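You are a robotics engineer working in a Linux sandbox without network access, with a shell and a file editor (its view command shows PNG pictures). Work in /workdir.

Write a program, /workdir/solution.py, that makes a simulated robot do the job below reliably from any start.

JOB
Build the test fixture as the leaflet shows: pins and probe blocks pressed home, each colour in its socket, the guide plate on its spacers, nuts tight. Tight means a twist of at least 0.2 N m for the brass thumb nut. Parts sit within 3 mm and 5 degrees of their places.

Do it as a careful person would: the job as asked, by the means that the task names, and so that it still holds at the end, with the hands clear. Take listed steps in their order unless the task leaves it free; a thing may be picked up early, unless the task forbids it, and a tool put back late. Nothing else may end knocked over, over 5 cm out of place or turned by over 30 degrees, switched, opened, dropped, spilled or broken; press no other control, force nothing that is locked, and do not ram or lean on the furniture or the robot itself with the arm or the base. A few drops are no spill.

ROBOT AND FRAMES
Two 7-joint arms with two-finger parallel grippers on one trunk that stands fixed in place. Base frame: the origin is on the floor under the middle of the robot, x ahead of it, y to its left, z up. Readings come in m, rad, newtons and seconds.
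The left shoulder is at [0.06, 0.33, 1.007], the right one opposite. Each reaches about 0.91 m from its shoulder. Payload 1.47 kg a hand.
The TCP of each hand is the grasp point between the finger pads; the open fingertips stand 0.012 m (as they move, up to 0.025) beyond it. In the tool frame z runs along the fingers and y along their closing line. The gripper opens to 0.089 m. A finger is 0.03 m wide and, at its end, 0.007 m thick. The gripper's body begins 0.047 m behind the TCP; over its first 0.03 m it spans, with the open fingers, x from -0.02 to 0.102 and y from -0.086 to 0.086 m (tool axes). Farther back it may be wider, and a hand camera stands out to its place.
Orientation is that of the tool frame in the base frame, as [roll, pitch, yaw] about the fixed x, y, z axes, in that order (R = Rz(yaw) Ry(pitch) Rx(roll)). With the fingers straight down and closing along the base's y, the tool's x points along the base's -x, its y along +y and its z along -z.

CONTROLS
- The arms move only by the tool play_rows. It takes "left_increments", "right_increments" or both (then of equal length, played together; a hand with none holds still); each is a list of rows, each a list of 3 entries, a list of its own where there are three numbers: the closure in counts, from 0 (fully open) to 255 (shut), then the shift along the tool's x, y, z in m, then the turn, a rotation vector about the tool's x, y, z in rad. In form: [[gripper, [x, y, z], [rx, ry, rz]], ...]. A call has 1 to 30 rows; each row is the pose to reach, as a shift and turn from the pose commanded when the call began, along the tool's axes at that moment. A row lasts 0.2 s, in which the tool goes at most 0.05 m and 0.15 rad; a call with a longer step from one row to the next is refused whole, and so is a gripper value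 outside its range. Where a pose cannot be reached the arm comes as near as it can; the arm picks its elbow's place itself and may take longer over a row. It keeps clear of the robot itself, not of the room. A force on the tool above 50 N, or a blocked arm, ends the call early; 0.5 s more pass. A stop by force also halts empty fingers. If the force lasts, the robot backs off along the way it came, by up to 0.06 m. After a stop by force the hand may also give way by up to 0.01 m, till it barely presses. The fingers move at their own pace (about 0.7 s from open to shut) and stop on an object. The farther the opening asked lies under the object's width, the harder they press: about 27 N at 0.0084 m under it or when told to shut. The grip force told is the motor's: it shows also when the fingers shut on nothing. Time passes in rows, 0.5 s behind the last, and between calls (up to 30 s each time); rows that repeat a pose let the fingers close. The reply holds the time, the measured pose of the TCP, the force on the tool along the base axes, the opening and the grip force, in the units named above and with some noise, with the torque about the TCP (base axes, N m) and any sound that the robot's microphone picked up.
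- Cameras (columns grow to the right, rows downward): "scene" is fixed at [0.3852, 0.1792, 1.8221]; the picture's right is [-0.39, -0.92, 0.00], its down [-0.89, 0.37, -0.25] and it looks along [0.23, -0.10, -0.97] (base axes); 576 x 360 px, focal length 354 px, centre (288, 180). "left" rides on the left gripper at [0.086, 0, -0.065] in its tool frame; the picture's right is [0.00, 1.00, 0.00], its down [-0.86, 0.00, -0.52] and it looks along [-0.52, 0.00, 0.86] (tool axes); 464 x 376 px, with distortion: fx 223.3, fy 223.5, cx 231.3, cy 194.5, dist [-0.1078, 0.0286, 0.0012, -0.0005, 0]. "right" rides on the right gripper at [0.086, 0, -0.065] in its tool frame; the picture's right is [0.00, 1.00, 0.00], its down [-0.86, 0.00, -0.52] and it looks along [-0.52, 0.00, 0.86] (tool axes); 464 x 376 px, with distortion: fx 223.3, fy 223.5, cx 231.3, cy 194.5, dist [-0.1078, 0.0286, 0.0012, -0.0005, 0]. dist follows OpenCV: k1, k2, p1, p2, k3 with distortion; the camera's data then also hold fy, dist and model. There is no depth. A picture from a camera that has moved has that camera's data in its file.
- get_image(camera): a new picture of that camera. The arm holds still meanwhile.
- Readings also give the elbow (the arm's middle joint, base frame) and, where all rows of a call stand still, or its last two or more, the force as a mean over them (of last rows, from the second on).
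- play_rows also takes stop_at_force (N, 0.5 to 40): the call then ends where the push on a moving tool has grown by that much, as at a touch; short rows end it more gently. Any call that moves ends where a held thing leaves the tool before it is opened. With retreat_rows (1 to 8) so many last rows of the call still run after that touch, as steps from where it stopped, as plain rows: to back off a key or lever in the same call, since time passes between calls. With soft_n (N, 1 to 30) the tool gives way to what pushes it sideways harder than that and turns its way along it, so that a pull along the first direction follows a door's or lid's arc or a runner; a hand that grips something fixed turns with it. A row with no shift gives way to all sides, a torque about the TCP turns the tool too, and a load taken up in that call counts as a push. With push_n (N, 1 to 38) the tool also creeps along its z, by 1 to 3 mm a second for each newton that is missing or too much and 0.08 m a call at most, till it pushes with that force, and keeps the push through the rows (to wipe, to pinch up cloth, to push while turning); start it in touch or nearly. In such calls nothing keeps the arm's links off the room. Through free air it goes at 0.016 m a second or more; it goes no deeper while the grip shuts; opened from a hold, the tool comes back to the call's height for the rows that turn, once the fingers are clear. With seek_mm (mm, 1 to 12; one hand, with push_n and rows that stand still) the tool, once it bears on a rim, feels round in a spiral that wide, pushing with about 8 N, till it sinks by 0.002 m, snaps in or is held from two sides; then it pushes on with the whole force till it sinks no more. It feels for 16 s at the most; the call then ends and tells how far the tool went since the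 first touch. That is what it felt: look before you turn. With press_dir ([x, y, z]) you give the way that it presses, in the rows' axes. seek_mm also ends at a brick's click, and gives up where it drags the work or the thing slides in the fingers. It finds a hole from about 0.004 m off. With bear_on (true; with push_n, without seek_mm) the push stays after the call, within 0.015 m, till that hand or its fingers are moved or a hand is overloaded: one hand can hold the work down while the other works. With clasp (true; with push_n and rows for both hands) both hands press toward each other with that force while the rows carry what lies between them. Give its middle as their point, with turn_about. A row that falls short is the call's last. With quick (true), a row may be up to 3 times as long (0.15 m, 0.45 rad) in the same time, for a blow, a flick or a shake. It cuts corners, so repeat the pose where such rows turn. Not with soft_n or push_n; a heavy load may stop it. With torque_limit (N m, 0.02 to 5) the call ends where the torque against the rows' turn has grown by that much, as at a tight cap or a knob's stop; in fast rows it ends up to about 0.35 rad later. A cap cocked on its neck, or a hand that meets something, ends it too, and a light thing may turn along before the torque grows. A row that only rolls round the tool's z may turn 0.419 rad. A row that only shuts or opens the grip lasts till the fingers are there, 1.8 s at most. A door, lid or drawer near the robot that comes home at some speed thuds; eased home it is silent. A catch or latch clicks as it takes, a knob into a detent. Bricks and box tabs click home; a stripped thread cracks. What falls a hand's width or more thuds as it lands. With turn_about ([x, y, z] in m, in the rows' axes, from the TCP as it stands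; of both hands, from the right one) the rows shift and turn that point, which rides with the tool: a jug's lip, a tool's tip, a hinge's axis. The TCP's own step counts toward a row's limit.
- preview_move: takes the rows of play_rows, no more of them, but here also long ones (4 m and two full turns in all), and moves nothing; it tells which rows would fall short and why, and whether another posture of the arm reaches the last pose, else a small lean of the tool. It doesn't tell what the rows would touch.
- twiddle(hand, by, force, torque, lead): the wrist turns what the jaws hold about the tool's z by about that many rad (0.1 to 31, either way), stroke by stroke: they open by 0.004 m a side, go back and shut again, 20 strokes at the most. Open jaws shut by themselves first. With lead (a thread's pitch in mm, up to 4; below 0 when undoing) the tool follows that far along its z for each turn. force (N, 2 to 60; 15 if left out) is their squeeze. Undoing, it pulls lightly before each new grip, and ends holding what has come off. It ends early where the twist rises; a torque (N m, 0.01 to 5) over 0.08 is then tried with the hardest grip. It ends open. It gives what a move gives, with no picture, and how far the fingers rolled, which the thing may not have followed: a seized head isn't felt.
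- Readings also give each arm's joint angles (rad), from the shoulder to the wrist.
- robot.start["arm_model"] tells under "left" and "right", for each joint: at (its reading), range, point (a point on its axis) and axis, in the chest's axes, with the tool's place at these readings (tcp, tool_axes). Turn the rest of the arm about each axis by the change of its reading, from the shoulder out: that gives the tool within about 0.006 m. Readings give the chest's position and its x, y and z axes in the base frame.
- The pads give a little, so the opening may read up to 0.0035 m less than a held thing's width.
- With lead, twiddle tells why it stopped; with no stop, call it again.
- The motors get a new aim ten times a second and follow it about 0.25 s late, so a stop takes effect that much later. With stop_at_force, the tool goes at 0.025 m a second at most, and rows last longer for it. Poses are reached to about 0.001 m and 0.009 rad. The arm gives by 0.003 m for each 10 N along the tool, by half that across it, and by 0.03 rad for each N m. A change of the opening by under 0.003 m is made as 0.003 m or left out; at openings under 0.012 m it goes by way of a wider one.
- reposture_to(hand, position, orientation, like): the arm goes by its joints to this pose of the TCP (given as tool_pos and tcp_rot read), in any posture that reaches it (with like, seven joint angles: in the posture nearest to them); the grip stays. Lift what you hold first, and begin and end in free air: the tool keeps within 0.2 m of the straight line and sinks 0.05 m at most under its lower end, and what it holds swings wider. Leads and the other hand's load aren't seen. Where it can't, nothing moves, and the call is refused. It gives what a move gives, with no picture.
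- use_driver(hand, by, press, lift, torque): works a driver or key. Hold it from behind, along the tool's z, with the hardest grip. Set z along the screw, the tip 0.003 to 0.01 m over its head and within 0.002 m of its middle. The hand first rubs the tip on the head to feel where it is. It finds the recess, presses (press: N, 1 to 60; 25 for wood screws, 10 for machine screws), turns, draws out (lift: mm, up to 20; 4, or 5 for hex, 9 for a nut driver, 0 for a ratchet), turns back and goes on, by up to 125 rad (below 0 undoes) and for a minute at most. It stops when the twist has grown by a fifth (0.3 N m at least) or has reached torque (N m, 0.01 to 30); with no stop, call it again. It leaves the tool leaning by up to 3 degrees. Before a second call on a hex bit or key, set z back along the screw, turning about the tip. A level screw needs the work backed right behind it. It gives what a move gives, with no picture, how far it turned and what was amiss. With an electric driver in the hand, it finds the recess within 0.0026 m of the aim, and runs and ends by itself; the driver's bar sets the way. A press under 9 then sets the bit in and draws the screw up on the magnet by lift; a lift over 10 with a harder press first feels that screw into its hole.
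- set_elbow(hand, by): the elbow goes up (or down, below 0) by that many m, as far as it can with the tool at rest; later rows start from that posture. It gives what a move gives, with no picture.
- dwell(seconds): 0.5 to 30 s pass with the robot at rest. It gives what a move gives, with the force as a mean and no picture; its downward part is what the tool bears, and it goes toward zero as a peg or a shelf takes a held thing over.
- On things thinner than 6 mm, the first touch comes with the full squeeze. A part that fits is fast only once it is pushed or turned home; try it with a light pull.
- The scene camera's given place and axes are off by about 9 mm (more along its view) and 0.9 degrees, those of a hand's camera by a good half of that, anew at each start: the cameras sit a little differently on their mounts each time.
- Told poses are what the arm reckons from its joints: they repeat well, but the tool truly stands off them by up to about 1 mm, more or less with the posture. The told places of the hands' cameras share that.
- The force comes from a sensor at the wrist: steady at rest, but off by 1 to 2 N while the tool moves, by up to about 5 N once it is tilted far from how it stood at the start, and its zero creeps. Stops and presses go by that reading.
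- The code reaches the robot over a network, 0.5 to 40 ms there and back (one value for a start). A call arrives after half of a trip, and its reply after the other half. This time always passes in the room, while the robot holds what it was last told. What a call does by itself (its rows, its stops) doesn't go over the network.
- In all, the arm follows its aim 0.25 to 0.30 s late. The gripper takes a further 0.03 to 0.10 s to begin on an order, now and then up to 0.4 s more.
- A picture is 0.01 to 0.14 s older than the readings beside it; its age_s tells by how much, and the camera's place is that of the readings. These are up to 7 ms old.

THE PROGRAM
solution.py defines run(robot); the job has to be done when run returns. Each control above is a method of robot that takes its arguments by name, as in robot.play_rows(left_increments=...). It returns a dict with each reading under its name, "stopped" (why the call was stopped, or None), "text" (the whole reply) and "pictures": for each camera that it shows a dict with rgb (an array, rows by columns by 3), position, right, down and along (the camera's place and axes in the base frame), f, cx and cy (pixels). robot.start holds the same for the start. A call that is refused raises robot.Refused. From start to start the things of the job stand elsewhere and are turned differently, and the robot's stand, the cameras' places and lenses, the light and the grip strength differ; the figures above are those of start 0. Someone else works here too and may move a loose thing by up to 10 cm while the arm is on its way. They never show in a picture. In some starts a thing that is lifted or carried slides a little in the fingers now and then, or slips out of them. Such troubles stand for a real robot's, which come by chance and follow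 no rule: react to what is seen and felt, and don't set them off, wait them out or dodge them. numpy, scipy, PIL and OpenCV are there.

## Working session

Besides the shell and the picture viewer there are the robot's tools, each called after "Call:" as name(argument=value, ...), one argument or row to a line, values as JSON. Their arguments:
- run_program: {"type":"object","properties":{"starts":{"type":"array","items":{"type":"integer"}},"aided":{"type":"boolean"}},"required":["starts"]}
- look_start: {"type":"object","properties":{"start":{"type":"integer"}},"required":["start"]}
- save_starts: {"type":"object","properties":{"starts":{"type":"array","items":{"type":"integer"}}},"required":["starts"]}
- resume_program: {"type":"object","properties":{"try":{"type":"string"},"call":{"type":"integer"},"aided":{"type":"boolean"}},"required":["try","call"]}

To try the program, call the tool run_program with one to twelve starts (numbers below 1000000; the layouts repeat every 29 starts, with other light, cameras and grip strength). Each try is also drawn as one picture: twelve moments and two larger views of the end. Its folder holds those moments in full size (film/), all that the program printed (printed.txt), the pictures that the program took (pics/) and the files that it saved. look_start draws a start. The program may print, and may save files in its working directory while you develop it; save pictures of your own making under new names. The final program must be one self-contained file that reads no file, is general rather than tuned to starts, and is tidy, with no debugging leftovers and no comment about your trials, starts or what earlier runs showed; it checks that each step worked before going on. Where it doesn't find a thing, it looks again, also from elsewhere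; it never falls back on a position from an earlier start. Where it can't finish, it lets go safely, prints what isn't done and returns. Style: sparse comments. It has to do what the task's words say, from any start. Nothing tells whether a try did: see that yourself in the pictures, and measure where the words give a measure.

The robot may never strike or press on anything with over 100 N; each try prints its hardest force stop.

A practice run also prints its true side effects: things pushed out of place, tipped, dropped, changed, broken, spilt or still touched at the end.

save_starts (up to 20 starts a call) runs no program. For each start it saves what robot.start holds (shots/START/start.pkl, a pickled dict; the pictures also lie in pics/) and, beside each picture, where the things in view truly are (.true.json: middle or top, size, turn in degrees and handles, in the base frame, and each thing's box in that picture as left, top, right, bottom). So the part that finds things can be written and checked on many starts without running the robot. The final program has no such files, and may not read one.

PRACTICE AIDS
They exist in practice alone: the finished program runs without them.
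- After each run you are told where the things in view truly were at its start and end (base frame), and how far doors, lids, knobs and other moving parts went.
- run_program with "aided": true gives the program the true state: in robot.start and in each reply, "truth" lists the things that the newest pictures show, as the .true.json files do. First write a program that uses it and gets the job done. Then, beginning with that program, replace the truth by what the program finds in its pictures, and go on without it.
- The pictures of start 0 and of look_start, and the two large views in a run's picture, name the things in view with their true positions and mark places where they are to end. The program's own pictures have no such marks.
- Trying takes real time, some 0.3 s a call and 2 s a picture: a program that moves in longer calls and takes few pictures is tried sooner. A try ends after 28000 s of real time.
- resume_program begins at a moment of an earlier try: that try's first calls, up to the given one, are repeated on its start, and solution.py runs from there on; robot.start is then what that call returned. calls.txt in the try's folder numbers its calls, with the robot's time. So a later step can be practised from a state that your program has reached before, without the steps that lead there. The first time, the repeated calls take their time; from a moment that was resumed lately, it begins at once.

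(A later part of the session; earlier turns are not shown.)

```bash
cd /workdir; wc -l src/*.py
```

```text
   77 src/a_base.py
   75 src/b_shape.py
   45 src/c_hand.py
  184 src/d_view.py
  279 src/e_arm.py
  181 src/f_parts.py
  142 src/g_survey.py
  249 src/h_scene.py
  261 src/i_plan.py
  355 src/j_work.py
   25 src/k_run.py
 1873 total
```

```bash
cd /workdir; ps aux | grep q1 | head; cat dev_flip.py; cat src/a_base.py src/b_shape.py src/c_hand.py
```

```text
agent     9823  0.0  0.0   7696  3224 ?        S    17:53   0:00 timeout 1500 python3 q1.py 9 10 11 12 13 14 21 22 23 24 25 26 27 28
agent    10081  0.0  0.0   3748  2276 ?        R    18:06   0:00 grep q1
def run(robot):
    spy = Spy(robot); scene = Scene(spy); scene.survey()
    try:
        snapshot(scene, 0)
        for lead in sorted([p for p in scene.loose if p.name == 'nut'], key=lambda p: abs(p.pose[2, 2])):
            scene.examine(lead)
            part = min(scene.loose, key=lambda p: apart(p.place, lead.place))
            if part.name == 'nut' and abs(part.pose[2, 2]) < 0.3: break
        plan = Plan(scene, part, None)
        b = plan.berths[0]; up = b.poses[:, 2, 2] > 0.9
        b.poses, b.costs = shifted(b.poses[up] @ about(X, 180), 9 * MM * UP), b.costs[up]
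        carry_out(scene, plan.choose())
        for k in range(5):
            for p in scene.loose: p.fresh = False
            scene.examine(part)
            part = min(scene.loose, key=lambda p: apart(p.place, part.place) + (p.name != 'nut'))
            log('   FOUND', round(float(angle(part.pose[:3, 2], UP) / DEG)), part.share, [(t['centre'], t['tilt']) for t in spy.truth or [] if 'nut' in t['name'] and apart(np.array(t['centre']), part.place) < .05])
            if seated(scene, part, STUDS[1]): break
            carry_out(scene, Plan(scene, part, STUDS[1]).choose())
        for arm in scene.arms: scene.park(arm)
    except Exception as e:
        log(_tb.format_exc()); print('FAILED', repr(e)[:200])
"""Builds the test fixture: pins, probe blocks, spacers, guide plate and thumb nuts."""
from contextlib import suppress
from copy import copy
from functools import cache
from itertools import product

import cv2
import numpy as np
from scipy.ndimage import maximum_filter1d
from scipy.spatial.transform import Rotation

MM = 0.001
CELL = 4 * MM
DEG = np.pi / 180
X, Y, UP = np.eye(3)


def unit(v):
    return v / np.maximum(np.linalg.norm(v, axis=-1, keepdims=True), 1e-12)


def dot(a, b):
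    return np.sum(a * b, -1)


def angle(a, b):
    return np.arccos(np.clip(dot(a, b), -1, 1))


def heading(yaw):
    yaw = np.asarray(yaw, float)
    return np.stack([np.cos(yaw), np.sin(yaw), 0 * yaw], -1)


def bearing(v):
    return np.arctan2(v[..., 1], v[..., 0])


def wrap(turn, period=2 * np.pi):
    return (turn + period / 2) % period - period / 2


def grid(*ranges):
    return np.stack(np.meshgrid(*ranges, indexing='ij'), -1).reshape(-1, len(ranges))


def frame(x, z, origin=0.0):
    x, z, origin = np.broadcast_arrays(x, z, origin)
    pose = np.zeros(x.shape[:-1] + (4, 4))
    pose[..., :3, :] = np.stack([x, np.cross(z, x), z, origin], -1)
    pose[..., 3, 3] = 1
    return pose


def motion(shift=0.0, turn=(0.0, 0.0, 0.0)):
    shift, turn = np.broadcast_arrays(np.asarray(shift, float), np.asarray(turn, float))
    axes = Rotation.from_rotvec(turn.reshape(-1, 3).copy()).as_matrix().reshape(turn.shape + (3,))
    return frame(axes[..., 0], axes[..., 2], shift)


def inverse(pose):
    back = pose.copy()
    back[..., :3, :3] = np.swapaxes(pose[..., :3, :3], -1, -2)
    back[..., :3, 3] = -dot(back[..., :3, :3], pose[..., None, :3, 3])
    return back


def carry(pose, points):
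    return points @ np.swapaxes(pose[..., :3, :3], -1, -2) + pose[..., None, :3, 3]


def shifted(pose, by):
    return motion(by) @ pose


def twist(pose):
    return Rotation.from_matrix(pose[..., :3, :3]).as_rotvec()
def box(x, y, half_x, half_y, bottom, top, bore=0):
    return 0, x, y, half_x, half_y, bottom, top, bore


def rod(x, y, radius, bottom, top, bore=0):
    return 1, x, y, radius, radius, bottom, top, bore


class Shape:
    """Upright boxes and rods, given in mm, with their edges sampled about every `step` mm."""

    def __init__(self, prisms, step=2.0, marks=(), shiny=False):
        self.prisms, self.step, self.shiny = list(prisms), step * MM, shiny
        table = np.array(self.prisms, float)
        self.round = table[:, 0] > 0
        self.middle = np.c_[table[:, 1:3], table[:, 5:7].mean(1)] * MM
        self.half = np.c_[table[:, 3:5], (table[:, 6] - table[:, 5]) / 2] * MM
        self.edges = np.concatenate([self._edges(*p) for p in self.prisms + list(marks)])
        square = np.tile(grid((-1, 1), (-1, 1), [0]), (3, 1))
        rings = np.where(self.round[:, None, None], heading(np.arange(12) * 30 * DEG), square)
        self.corners = self.middle[:, None] + np.concatenate([rings + UP, rings - UP], 1) * self.half[:, None]

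    def _line(self, a, b):
        count = max(1, round(np.linalg.norm(b - a) / self.step))
        ends = np.linspace(a, b, count + 1)
        return np.stack([ends[:-1], ends[1:]], 1)

    def _edges(self, is_round, *sizes):
        x, y, half_x, half_y, bottom, top, bore = np.array(sizes) * MM
        lines = []
        for half in [(half_x, half_y, 0)] + [(bore, bore, 0)] * int(bore > 0):
            if is_round:
                count = max(4, round(2 * np.pi * half[0] / self.step))
                ring = heading(np.linspace(0, 2 * np.pi, count + 1)) * half + [x, y, 0]
            else:
                ring = np.array([[1, 1, 0], [-1, 1, 0], [-1, -1, 0], [1, -1, 0], [1, 1, 0]]) * half + [x, y, 0]
            for a, b in zip(ring, ring[1:]):
                lines += [self._line(a + z * UP, b + z * UP) for z in {bottom, top}]
                if not is_round and half[0] != bore and top > bottom:
                    lines.append(self._line(a + bottom * UP, a + top * UP))
        return np.concatenate(lines)

    def outline(self, eye):
        """The pieces of edge, and of streaks on shiny rods, that an eye at this place in the shape's frame sees."""
        lines = [self.edges]
        for middle, half in zip(self.middle[self.round], self.half[self.round]):
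            across = np.linspace(-1, 1, 1 + int(np.ceil(half[0] / (2 * MM))) if self.shiny else 2)
            sides = heading(bearing(eye - middle) + np.arcsin(across)) * half[0]
            limb = self._line(middle - half * UP, middle + half * UP)
            lines += [limb + side for side in sides]
        lines = np.concatenate(lines)
        return lines[~self.hides(lines.mean(1), eye)]

    def hides(self, points, eye, grow=-0.4 * MM):
        start = points[:, None] - self.middle
        ray = eye - points[:, None] + 1e-9
        half = np.maximum(self.half + grow, 1e-5)
        mid, span = -start / ray, half / np.abs(ray)
        if self.round.any():
            flat = dot(ray[..., :2], ray[..., :2])
            near = -dot(start[..., :2], ray[..., :2]) / flat
            chord = near ** 2 - (dot(start[..., :2], start[..., :2]) - half[:, 0] ** 2) / flat
            mid[:, self.round, :2] = near[:, self.round, None]
            span[:, self.round, :2] = (np.sign(chord) * np.sqrt(np.abs(chord)))[:, self.round, None]
        return (np.minimum((mid + span).min(-1), 1) > np.maximum((mid - span).max(-1), 0)).any(1)

    def skin(self, step):
        points = []
        for is_round, middle, half in zip(self.round, self.middle, self.half):
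            cube = grid(*[np.linspace(-1, 1, int(np.ceil(2 * h / step)) + 1) for h in half])
            cube = cube[np.abs(cube).max(1) > 0.999]
            if is_round:
                cube[:, :2] = unit(cube[:, :2]) * np.abs(cube[:, :2]).max(1, keepdims=True)
            points.append(middle + cube * half)
        return np.concatenate(points)
def fingertip(opening):
    return np.sqrt((55 * MM) ** 2 - (opening / 2 - 8.9 * MM) ** 2) - 30 * MM


def finger_prisms(opening):
    gap, tip = opening / 2 / MM, fingertip(opening) / MM
    prisms = []
    for side in (1, -1):
        prisms += [box(0, side * (gap + 3.3), 15, 3.3, tip - 41, tip),
                   box(0, side * (gap + 9.8), 8, 3.3, tip - 41, tip - 9.5),
                   box(0, side * (gap + 13), 14, 12, tip - 55, tip - 39)]
        for low, high, inner, outer in ((-42, tip - 55, 0.8 * gap, gap + 35), (-52, -42, 0.5 * gap, 0.9 * gap + 45),
                                        (-75, -52, 0, 0.7 * gap + 56)):
            prisms.append(box(0, side * (inner + outer) / 2, 14, (outer - inner) / 2, low, high))
    return prisms


HOUSING = [box(4, 0, 26, 52, -85, -47), box(0, 0, 36, 52, -160, -85), box(-45, 0, 12, 17, -122, -83),
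           box(92, 0, 18, 15, -100, -66), box(62, 0, 30, 12, -130, -95), rod(0, 0, 40, -290, -160)]
STROKE = 88.8 * MM

TABLE, BOARD = -54, -46
SOCKETS = [(x, y) for x in (40, 0, -40) for y in (42, 0, -42)]
BUSHES = [(20, 70), (-20, -70)]
STUDS = [(57, -92), (-57, 92), (-57, -92), (57, 92)]
SITES = [(18, -90), (-18, 90)]
STUD_TOP, RAIL_TOP = 52, -34
FIXTURE = Shape([box(0, 0, 74.6, 109.6, BOARD, 0), box(-80, -58, 4, 27, -32, -17)]
                + [box(x, y, 9.7, 9.7, 0, 8, 6.9) for x, y in SOCKETS]
                + [rod(x, y, 7, 0, 10, 3.5) for x, y in BUSHES]
                + [rod(x, y, 3.9, 0, STUD_TOP) for x, y in STUDS], step=3,
                marks=[box(-67, 0, 4.1, 35.2, 0, 0)] + [rod(x, y, 2.5, 0, 0, 1) for x, y in grid((-68, 68), (-60, 60))])
TRAY = Shape([box(-20, 0, 159.5, 369.3, TABLE, BOARD)]
             + [box(32.5 + x, y - 248, 11.6, 11.6, BOARD, -37, 6.7) for x, y in grid((-58, 0, 58), (-58, 0, 58))]
             + [box(-104.5, y, 8.6, 8.6, BOARD, -35.3, 3.7) for y in (-215.4, -280.4)]
             + [rod(-69.7, y, 3.7, BOARD, -37.6) for y in (167, 223, 279, 335)]
             + [box(55, y, 60, 4.5, BOARD, RAIL_TOP) for y in (236.5, 276.5)],
             step=4, marks=[box(-168, 0, 10.8, 75, BOARD, BOARD)])
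LEAFLET_LEAN = 58 * DEG
DECK_HEIGHT = 0.8
SWEEP = (100, 60, -0.6), (90, 210, 0), (70, 350, 0.6), (-110, 340, 0.8), (-125, 200, 0), (-130, 60, -0.6)
PANEL_SCALE, PANEL_HEIGHT = 0.456, 47
PANEL = Shape([box(0, 0, 70 * PANEL_SCALE, 105 * PANEL_SCALE, 0, 0)],
              marks=[rod(x * PANEL_SCALE, y * PANEL_SCALE, 4, 0, 0) for x, y in SOCKETS])
LEAFLET = Shape([box(x, 107, 5, 215, -1, 0) for x in range(-50, 255, 10)], 500)
```

```bash
cd /workdir; cat src/d_view.py src/e_arm.py
```

```text
def sample(image, pixels):
    flat = np.ascontiguousarray(pixels, np.complex64).reshape(-1)
    padded = np.zeros((len(flat) // 512 + 1) * 512, np.complex64)
    padded[:len(flat)] = flat
    values = cv2.remap(image, padded.view(np.float32).reshape(-1, 512, 2), None, cv2.INTER_LINEAR)
    return values.reshape((-1,) + image.shape[2:])[:len(flat)].reshape(pixels.shape + image.shape[2:])


def whole(pixels):
    return np.round(np.stack([pixels.real, pixels.imag], -1)).astype(np.int32)


def blur(image, sigma):
    return cv2.GaussianBlur(image, (0, 0), sigma)


def camera_pose(picture):
    along = unit(np.array(picture['along'], float))
    return frame(unit(np.cross(picture['down'], along)), along, np.array(picture['position'], float))


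class View:
    """A picture with its camera. Pixels are complex numbers, column + 1j * row."""

    def __init__(self, picture, carrier, mount, fingers=None):
        self.rgb = np.asarray(picture['rgb'], np.float32)
        self.carrier, self.mount, self.fingers = carrier, mount, fingers
        self.focal = picture['f'], picture.get('fy', picture['f'])
        self.centre = picture['cx'] + 1j * picture['cy'] - (0.5 + 0.5j)
        self.dist = picture.get('dist', [0] * 5)
        smooth = blur(self.rgb, 0.7) / (self.rgb.mean() + 40)
        slope = (cv2.Scharr(smooth, cv2.CV_32F, 1, 0) + 1j * cv2.Scharr(smooth, cv2.CV_32F, 0, 1)) / 32
        doubled = (slope ** 2).mean(-1)
        strength = np.sqrt(np.abs(doubled)) + 1e-9
        self.noise = max(float(np.percentile(strength, 40)), 0.002)
        self.sharp = self._planes(doubled / strength)
        self.soft = self._planes(doubled / (strength ** 2 + (3 * self.noise + 0.008) ** 2))

    @staticmethod
    def _planes(field):
        return np.dstack([field.real, field.imag]).astype(np.float32)

    @property
    def pose(self):
        return self.carrier @ self.mount

    @property
    def eye(self):
        return self.pose[:3, 3]

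    def project(self, points, pose=None):
        pose = self.pose if pose is None else pose
        x, y, depth = (pose[:3, :3].T @ (points.reshape(-1, 3) - pose[:3, 3]).T).reshape((3,) + points.shape[:-1])
        x, y = x / np.maximum(depth, MM), y / np.maximum(depth, MM)
        k1, k2, p1, p2, k3 = self.dist
        r = np.minimum(x * x + y * y, 4.0)
        scale = 1 + r * (k1 + r * (k2 + r * k3))
        column = self.focal[0] * (x * scale + 2 * p1 * x * y + p2 * (r + 2 * x * x))
        row = self.focal[1] * (y * scale + 2 * p2 * x * y + p1 * (r + 2 * y * y))
        return column + 1j * row + self.centre

    def shows(self, points, bodies=(), border=3):
        pixels = self.project(points)
        rows, columns = self.rgb.shape[:2]
        seen = (np.abs(pixels.real - columns / 2) < columns / 2 - border)
        seen &= np.abs(pixels.imag - rows / 2) < rows / 2 - border
        blockers = [(*body, -MM) for body in bodies] + ([(self.fingers, self.carrier, MM)] if self.fingers else [])
        for shape, pose, grow in blockers:
            back = inverse(pose)
            seen[seen] = ~shape.hides(carry(back, points[seen]), carry(back, self.eye)[0], grow)
        return seen

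    def outline(self, shape, pose, bodies=()):
        lines = shape.outline(carry(inverse(pose), self.eye)[0])
        return lines[self.shows(carry(pose, lines.mean(1)), bodies)]

    def accounted(self, bodies):
        """A mask of the pixels at the bodies' edges and on their small pieces."""
        known = np.zeros(self.rgb.shape[:2], np.uint8)
        for shape, pose in bodies:
            cv2.polylines(known, whole(self.project(carry(pose, self.outline(shape, pose, bodies)))), False, 1)
            for corners in carry(pose, shape.corners[shape.half[:, :2].min(1) < 30 * MM]):
                if ((corners - self.eye) @ self.pose[:3, 2]).min() > 5 * MM:
                    cv2.fillConvexPoly(known, cv2.convexHull(whole(self.project(corners))), 1)
        return cv2.dilate(known, cv2.getStructuringElement(cv2.MORPH_ELLIPSE, (5, 5)))[..., None]

    def trace(self, lines):
        """Middles, normals and lengths in the picture of pieces of edge."""
        ends = self.project(lines)
        along = ends[..., 1] - ends[..., 0]
        length = np.abs(along) + 1e-9
        return ends.mean(-1), 1j * along / length, length

    @staticmethod
    def response(field, pixels, normals):
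        values, doubled = sample(field, pixels), normals ** 2
        return values[..., 0] * doubled.real + values[..., 1] * doubled.imag

    def match(self, lines, reach):
        """For each piece of edge the picture's edge beside it: pixel, normal and weight."""
        middles, normals, lengths = self.trace(lines)
        offsets = np.arange(-reach - 1.0, reach + 1.1, 0.5)
        profile = self.response(self.sharp, middles[:, None] + offsets * normals[:, None], normals[:, None])
        before, here, after = profile[:, :-2], profile[:, 1:-1], profile[:, 2:]
        merit = np.maximum(here, 0) / (np.abs(here) + 3 * self.noise + 0.02) * ((here >= before) & (here > after))
        merit = merit * np.exp(-(offsets[1:-1] / (reach + 0.5)) ** 2)
        best = np.arange(len(lines)), merit.argmax(1)
        bend = np.minimum(before[best] - 2 * here[best] + after[best], -1e-6)
        offset = offsets[1:-1][best[1]] + np.clip((before[best] - after[best]) / bend / 4, -0.5, 0.5)
        return middles + offset * normals, normals, merit[best] ** 2 * np.minimum(lengths, 3)


def adjust(misfit, start, spread, slack):
    """One robust Gauss-Newton step; misfit(values) gives residuals in pixels and their weights."""
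    residuals, weights = misfit(start)
    slopes = np.stack([(misfit(start + 0.01 * step)[0] - residuals) * 100 for step in np.diag(spread)], 1)
    step = np.zeros(len(start))
    for _ in range(3):
        trust = weights / (1 + ((residuals + slopes @ step) / slack) ** 2) / (4 * slack ** 2)
        normal = slopes.T @ (slopes * trust[:, None]) + np.eye(len(start))
        step = -np.linalg.solve(normal, slopes.T @ (trust * residuals) + start / spread)
    return start + step * spread


class Sighting:
    """The edges of a shape, paired with the edges beside them in one view."""

    def __init__(self, view, shape, pose, reach, bodies=()):
        lines = view.outline(shape, pose, bodies)
        self.view, self.points = view, lines.mean(1)
        self.pixels, self.normals, self.weights = view.match(carry(pose, lines), reach)

    def misfit(self, pose, camera=None):
        return ((self.view.project(carry(pose, self.points), camera) - self.pixels) * self.normals.conj()).real


def nudged(pose, values):
    return motion(pose[:3, 3] + values[..., :3], values[..., 3:]) @ shifted(pose, -pose[:3, 3])


def fit(shape, pose, views, reaches, spread, bodies=()):
    """Moves a shape onto its edges in the views; spread is how far each of the six coordinates may be off."""
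    values = np.zeros(6)
    for reach in reaches:
        seen = [Sighting(view, shape, nudged(pose, values), reach, bodies) for view in views]
        weights = np.concatenate([s.weights for s in seen])

        def misfit(trial):
            moved = nudged(pose, trial)
            return np.concatenate([s.misfit(moved) for s in seen]), weights
        values = adjust(misfit, values, spread, max(reach / 3, 0.5))
    return nudged(pose, values)


def spread_of(across, up, lean, turn):
    return np.array([across * MM, across * MM, up * MM, lean * DEG, lean * DEG, turn * DEG]) + 1e-7


def level_shifts(reach, step, heights=(0,)):
    steps = np.arange(-round(reach / step), round(reach / step) + 1) * step
    return grid(steps, steps, heights) * MM


def slide(shape, poses, view, shifts):
    """The one among the poses, each tried with all shifts, whose edges the view shows best."""
    field, best = blur(view.soft, max(1.6, 0.5 / np.linalg.norm(view.eye - poses[0][:3, 3]))), []
    for pose in poses:
        lines = carry(pose, view.outline(shape, pose))
        lines = lines[::len(lines) // 400 + 1]
        _, normals, lengths = view.trace(lines)
        scores = np.concatenate([view.response(field, view.project(lines.mean(1) + some[:, None]), normals) @ lengths
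                                 for some in np.array_split(shifts, len(shifts) // 400 + 1)])
        best.append((scores.max(), shifted(pose, shifts[scores.argmax()])))
    return max(best, key=lambda b: b[0])[1]


def agreement(shape, pose, views, bodies=()):
    """The share of the shape's visible edges that the views confirm, and the length in pixels of those edges."""
    found = length = 0.0
    for view in views:
        middles, normals, lengths = view.trace(carry(pose, view.outline(shape, pose, bodies)))
        found += view.response(view.soft, middles, normals) @ lengths
        length += lengths.sum()
    return found / (length + 10), length
HOPELESS = 100


class Terrain:
    """A height map in millimetre cells, and how far a hand stays above it."""
    SIZE = 1000, 1600
    CORNER = np.array([-0.45, -0.8])

    def __init__(self, kit, bodies, clutter=None):
        self.origin = kit[:2, 3] + self.CORNER
        self.heights = np.full(self.SIZE, kit[2, 3] + TABLE * MM, np.float32)
        if clutter is not None:
            self.heights += clutter
        prisms = np.concatenate([carry(pose, shape.corners) for shape, pose in bodies])
        for corners in sorted(prisms, key=lambda c: c[:, 2].max()):
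            hull = cv2.convexHull(np.round((corners[:, :2] - self.origin) / MM)[:, ::-1].astype(np.int32))
            cv2.fillConvexPoly(self.heights, hull, corners[:, 2].max())
        self.grown, self.board = {0: self.heights}, kit[2, 3] + BOARD * MM

    def height(self, points, margin=0):
        """The height under the points, with things widened by a margin in mm; a negative one drops small things."""
        if margin not in self.grown:
            kind = cv2.MORPH_ELLIPSE if 1 < margin < 6 else cv2.MORPH_RECT
            brush = cv2.getStructuringElement(kind, (2 * abs(margin) + 1,) * 2)
            self.grown[margin] = cv2.morphologyEx(self.heights, cv2.MORPH_DILATE if margin > 0 else cv2.MORPH_OPEN, brush)
        cells = ((points[..., :2] - self.origin) / MM + 0.5).astype(np.int32)
        return self.grown[margin][cells[..., 0].clip(0, self.SIZE[0] - 1), cells[..., 1].clip(0, self.SIZE[1] - 1)]

    def gap(self, poses, points, margin):
        placed = carry(poses, points)
        return (placed[..., 2] - self.height(placed, margin)).min(-1)

    def headroom(self, poses, points, margin):
        """The gap, allowing for a part that may have been put anywhere meanwhile."""
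        placed = carry(poses, points)
        return (placed[..., 2] - self.height(placed, margin).clip(self.board + 24 * MM)).min(-1)

    def rested(self, poses, points):
        return shifted(poses, -self.gap(poses, points, 0)[..., None] * UP)


@cache
def skin_at(millimetres, step):
    prisms = finger_prisms(millimetres * MM)
    ends = prisms[:3] + prisms[6:9]
    return Shape(ends, 50).skin(step * MM), Shape([p for p in prisms if p not in ends] + HOUSING, 50).skin(14 * MM)


def hand_skin(opening, step):
    """Points on the fingers, `step` mm apart, and on the rest of the hand."""
    return skin_at(round(opening / MM), step)


def cheapest(costs, surcharge):
    """The least total and its index; the surcharge is worked out for no more candidates than need be."""
    order = np.argsort(costs)[:(costs < HOPELESS).sum()]
    least, best = HOPELESS, 0
    for first in range(0, len(order), 100):
        batch = order[first:first + 100]
        if costs[batch[0]] > least - 0.1:
            break
        totals = costs[batch] + surcharge(batch)
        if totals.min() < least:
            least, best = totals.min(), batch[totals.argmin()]
    return least, best


def leaning(z, yaw):
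    """The tool along z, with the camera towards yaw as it would be with the tool straight down."""
    down = frame(heading(yaw), -UP)
    axis = np.cross(-UP, z)
    return motion(0, unit(axis) * np.arccos(np.clip(-z[..., 2:], -1, 1))) @ down


def slanted(lean, way):
    return heading(way) * np.sin(lean)[..., None] - UP * np.cos(lean)[..., None]


def yaw_of(pose):
    return bearing((inverse(leaning(pose[..., :3, 2], 0.0)) @ pose)[..., :3, 0] * [1, -1, 1])


def distance(a, b):
    """How many rows it takes from one pose to the other."""
    change = inverse(a) @ b
    turn = np.arccos(np.clip((np.trace(change, axis1=-2, axis2=-1) - 2) / 2, -1, 1))
    return np.maximum(np.linalg.norm(change[..., :3, 3], axis=-1) / 0.044, turn / 0.135)


def straight(a, b):
    change, share = inverse(a) @ b, np.linspace(0, 1, 200)[:, None]
    return a @ motion(share * change[:3, 3], share * twist(change))


def paced(path, pace=1.0):
    """Rows along a finely sampled path, slowing at its end."""
    way = np.r_[0, np.cumsum(distance(path[:-1], path[1:]))] / pace
    rest = np.r_[0, 0.2, np.arange(0.75, way[-1] + 1)]
    rest = rest[:np.searchsorted(rest, way[-1]) + 1]
    marks = way[-1] * (1 - rest[-2::-1] / rest[-1]) if len(rest) > 1 else way[-1:]
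    return list(path[np.minimum(np.searchsorted(way, marks), len(path) - 1)])


class Arm:
    def __init__(self, robot, name):
        self.robot, self.name, self.side = robot, name, 1 if name == 'left' else -1
        model = robot.start['arm_model'][name]
        points, axes = np.array(model['point']), np.array(model['axis'])
        self.shoulder = points[0] + robot.start['chest position']
        self.upper = np.linalg.norm(points[3] - points[0])
        self.fore = np.linalg.norm(points[4] - points[3])
        self.kink = np.arccos(abs(unit(points[4] - points[3]) @ axes[4]))
        hand = np.array(model['tcp']) - points[4]
        self.length = hand @ model['tool_axes'][2]
        self.offset = np.sqrt(hand @ hand - self.length ** 2)
        self.bias, self.snaps = np.zeros(3), 0
        self.read(robot.start)
        self.mount = inverse(self.pose) @ camera_pose(robot.start['pictures'][name])
        self.aim, self.grip, self.parked, self.load = self.pose, self.opening, False, np.zeros((0, 3))

    def read(self, reply):
        self.reply = reply
        turn = Rotation.from_euler('xyz', reply[self.name + '_tcp_rot']).as_rotvec()
        self.pose = motion(reply[self.name + '_tool_pos'] + self.bias, turn)
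        self.opening = reply[self.name + '_opening']
        self.force = np.array(reply[self.name + '_contact_force'])
        self.joints = np.array(reply[self.name + '_joint angles'])
        self.last_joint = -self.side * self.joints[6]
        self.snaps += 'snap' in (reply.get('heard') or '')

    def correct(self, by):
        self.bias, self.pose, self.aim = self.bias + by, shifted(self.pose, by), shifted(self.aim, by)

    def posture(self, poses):
        """With the elbow up: the spare reach, and the wrist's swivel, bend and spin."""
        x, z = poses[..., :3, 0], poses[..., :3, 2]
        flange = poses[..., :3, 3] - self.length * z - self.shoulder
        fore = unit(flange * [1, 1, 0])
        for _ in range(6):
            out = unit(fore - dot(fore, z)[..., None] * z)
            wrist = flange - self.offset * out
            span = np.linalg.norm(wrist, axis=-1)
            inner = np.arccos(np.clip((span ** 2 + self.fore ** 2 - self.upper ** 2) / (2 * span * self.fore), -1, 1))
            pitch = (np.arcsin(wrist[..., 2] / span) - inner - self.kink)[..., None]
            fore = unit(wrist * [1, 1, 0]) * np.cos(pitch) + UP * np.sin(pitch)
        swivel, bend = angle(unit(np.cross(fore, z)), unit(np.cross(UP, fore))), angle(fore, z)
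        spin = np.arctan2(dot(np.cross(out, x), z), dot(out, x))
        return self.upper + self.fore - span, swivel, bend, spin

    def strain(self, poses):
        """0 for easy poses, growing towards the arm's limits and above HOPELESS beyond them."""
        spare, swivel, bend, spin = self.posture(poses)
        near = np.stack([(0.03 - spare) / 0.026, (spare - 0.36) / 0.08, (swivel - np.minimum(1.6, 1.3 * bend)) / 0.6,
                         (0.7 - bend) / 0.35, (bend - 2.2) / 0.5, (np.abs(spin) - 2.1) / 0.62]).clip(0)
        return (near ** 2).sum(0) + HOPELESS * (near.max(0) > 1)

    def play(self, poses, grips=None, **options):
        """Runs through the poses and returns why the arm stopped early, if it did."""
        grips = [self.grip] * len(poses) if grips is None else grips
        self.parked = False
        for first in range(0, len(poses), 30):
            changes = inverse(self.aim) @ np.array(poses[first:first + 30])
            rows = [[int(round(255 * (1 - np.clip(grip / STROKE, 0, 1)))), change[:3, 3].tolist(), twist(change).tolist()]
                    for grip, change in zip(grips[first:], changes)]
            self.read(self.robot.play_rows(**{self.name + '_increments': rows}, **options))
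            self.aim, self.grip = poses[first + len(rows) - 1], grips[first + len(rows) - 1]
            if self.reply['stopped'] or 'push_n' in options:
                self.aim = self.pose
                return self.reply['stopped']
        return None

    def off_aim(self):
        change = inverse(self.aim) @ self.pose
        return max(np.linalg.norm(change[:3, 3]) / (1.3 * MM), np.linalg.norm(twist(change)) / 0.014)

    def settle(self):
        """Waits for a lagging arm and makes up for a lasting offset from its aim."""
        target = self.aim
        for _ in range(4):
            if self.off_aim() < 1:
                return True
            before = self.pose
            self.play([self.aim])
            if self.off_aim() > 1 and distance(before, self.pose) < 0.025:
                self.aim = self.pose
                self.play(paced(straight(self.aim, target)))
        return self.off_aim() < 2.5

    def move(self, target, pace=1.0, **options):
        return self.play(paced(straight(self.aim, target), pace), **options)

    def set_grip(self, opening):
        self.play([self.aim], [opening])

    def twiddle(self, **options):
        self.read(self.robot.twiddle(hand=self.name, **options))
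        self.aim, self.grip = self.pose, self.opening
        return self.reply['stopped']

    def route(self, target, terrain, opening):
        """Up, over the terrain like a taut string, and down; the wrist neither straightens nor passes its stop."""
        share = np.linspace(0, 1, 400)[:, None]
        ends = np.array([self.aim, target])
        places, tools = [ends[0, :3, k] + share * (ends[1, :3, k] - ends[0, :3, k]) for k in (3, 2)]
        inward = unit((self.shoulder - places) * [1, 1, 0]) * np.sin(np.pi * share)
        yaws, share = yaw_of(ends), share[:, 0]

        def turned(by, lean):
            return shifted(leaning(unit(tools + lean * inward), yaws[0] + share * by), places)

        def last_spin(by):
            spin = np.unwrap(self.posture(turned(by, lean))[3])
            return abs(spin[-1] - spin[0] + self.last_joint + wrap(spin[0] - self.last_joint))

        def risk(lean):
            spare, _, bend, _ = self.posture(turned(0, lean)[::10])
            return ((0.7 - bend).clip(0) ** 2).max() + ((0.02 - spare).clip(0) ** 2).max() * 1500 + 0.04 * lean
        lean = min((0, 0.15, 0.3, 0.5, 0.75), key=risk)
        path = turned(min(wrap(yaws[1] - yaws[0]) + np.array([0, 2, -2]) * np.pi, key=last_spin), lean)
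        points = np.concatenate([part for each in np.linspace(self.opening, opening, 3) for part in hand_skin(each, 8)] + [self.load])
        checked = np.linspace(0, 399, int(6 * distance(*ends)) + 8).astype(int)
        needed = places[checked, 2] + 12 * MM - terrain.headroom(path[checked], points, 8)
        needed = maximum_filter1d(needed, 15, mode='nearest')  # the arm cuts the corners between rows
        path[:, 2, 3] = np.interp(share, *upper_hull(share[checked], np.maximum(places[checked, 2], needed)))
        legs = straight(ends[0], path[0]), path, straight(path[-1], ends[1])
        return [row for leg in legs if leg is path or distance(leg[0], leg[-1]) > 0.02 for row in paced(leg)]

    def travel(self, target, terrain, opening=None):
        """Goes to the target and tells whether it got there. The posture drifts as the arm moves, so it is put right."""
        if self.off_aim() > 2:
            self.aim = self.pose
        if abs(self.joints[2]) > 1.4 or self.joints[5] < 0.1:
            self.unwind(terrain)
        opening = self.grip if opening is None else opening
        rows = self.route(target, terrain, opening)
        if self.play(rows, [self.grip] * (len(rows) // 2) + [opening] * (len(rows) - len(rows) // 2)):
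            return False
        if 0.45 < abs(self.joints[2]) < 1.4:
            self.read(self.robot.set_elbow(hand=self.name, by=0.3))
        return self.settle()

    def unwind(self, terrain):
        """Goes back to the usual posture, at a place where the upper arm stands upright and the hand has room."""
        self.aim = self.pose
        place = self.shoulder + [0.43, 0, 0]
        self.play(self.route(shifted(self.aim, place - self.aim[:3, 3]), terrain, self.opening))
        with suppress(self.robot.Refused):
            self.read(self.robot.reposture_to(hand=self.name, position=place.tolist(), orientation=[np.pi, 0, 0],
                                              like=[0, 0, 0, 2, 0, 1, 0]))
        self.aim = self.pose

    def vantage(self, target, span, terrain, sight=-UP, aside=0.0, spin=None):
        """The cost and pose of the best view of the target from about this far, and this angle aside from a line of sight."""
        lean, way, yaw, far = grid(np.arange(2, 55, 10), np.arange(0, 360, 20), np.arange(0, 360, 20), (1, 1.25, 1.6, 2.1)).T
        tools = leaning(slanted(lean * DEG, way * DEG), yaw * DEG)
        rays = tools[:, :3, :3] @ self.mount[:3, :3] @ unit(np.array([0, -0.15, 1]))
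        poses = shifted(tools, target - span * far[:, None] * rays - (tools @ self.mount)[:, :3, 3])
        cost = self.strain(poses) + 6 * np.log(far) + 20 * (angle(rays, unit(sight)) - aside) ** 2
        cost += 10 * (angle(rays, -UP) - 0.55).clip(0) ** 2
        cost += np.abs(self.posture(poses)[3] - (self.last_joint if spin is None else spin)) * (0.5 if spin is None else 3)
        lines = target - rays[:, None] * np.arange(30, 130, 5)[:, None] * MM
        cost += 8 * (lines[..., 2] < terrain.height(lines, 8)).any(1)
        points = np.concatenate([*hand_skin(STROKE, 8), self.load])
        cost, best = cheapest(cost, lambda some: HOPELESS * (terrain.headroom(poses[some], points, 15) < 16 * MM))
        return cost, poses[best]

    def look(self):
        self.play([self.aim])
        picture = self.robot.get_image(camera=self.name)['pictures'][self.name]
        return View(picture, self.pose, self.mount, Shape(finger_prisms(self.opening) + HOUSING[:1], 50))


def upper_hull(xs, ys):
    hull = []
    for x, y in zip(xs, ys):
        while len(hull) > 1 and (hull[-1][1] - hull[-2][1]) * (x - hull[-2][0]) <= (y - hull[-2][1]) * (hull[-1][0] - hull[-2][0]):
            hull.pop()
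        hull.append((x, y))
    return np.transpose(hull)
```

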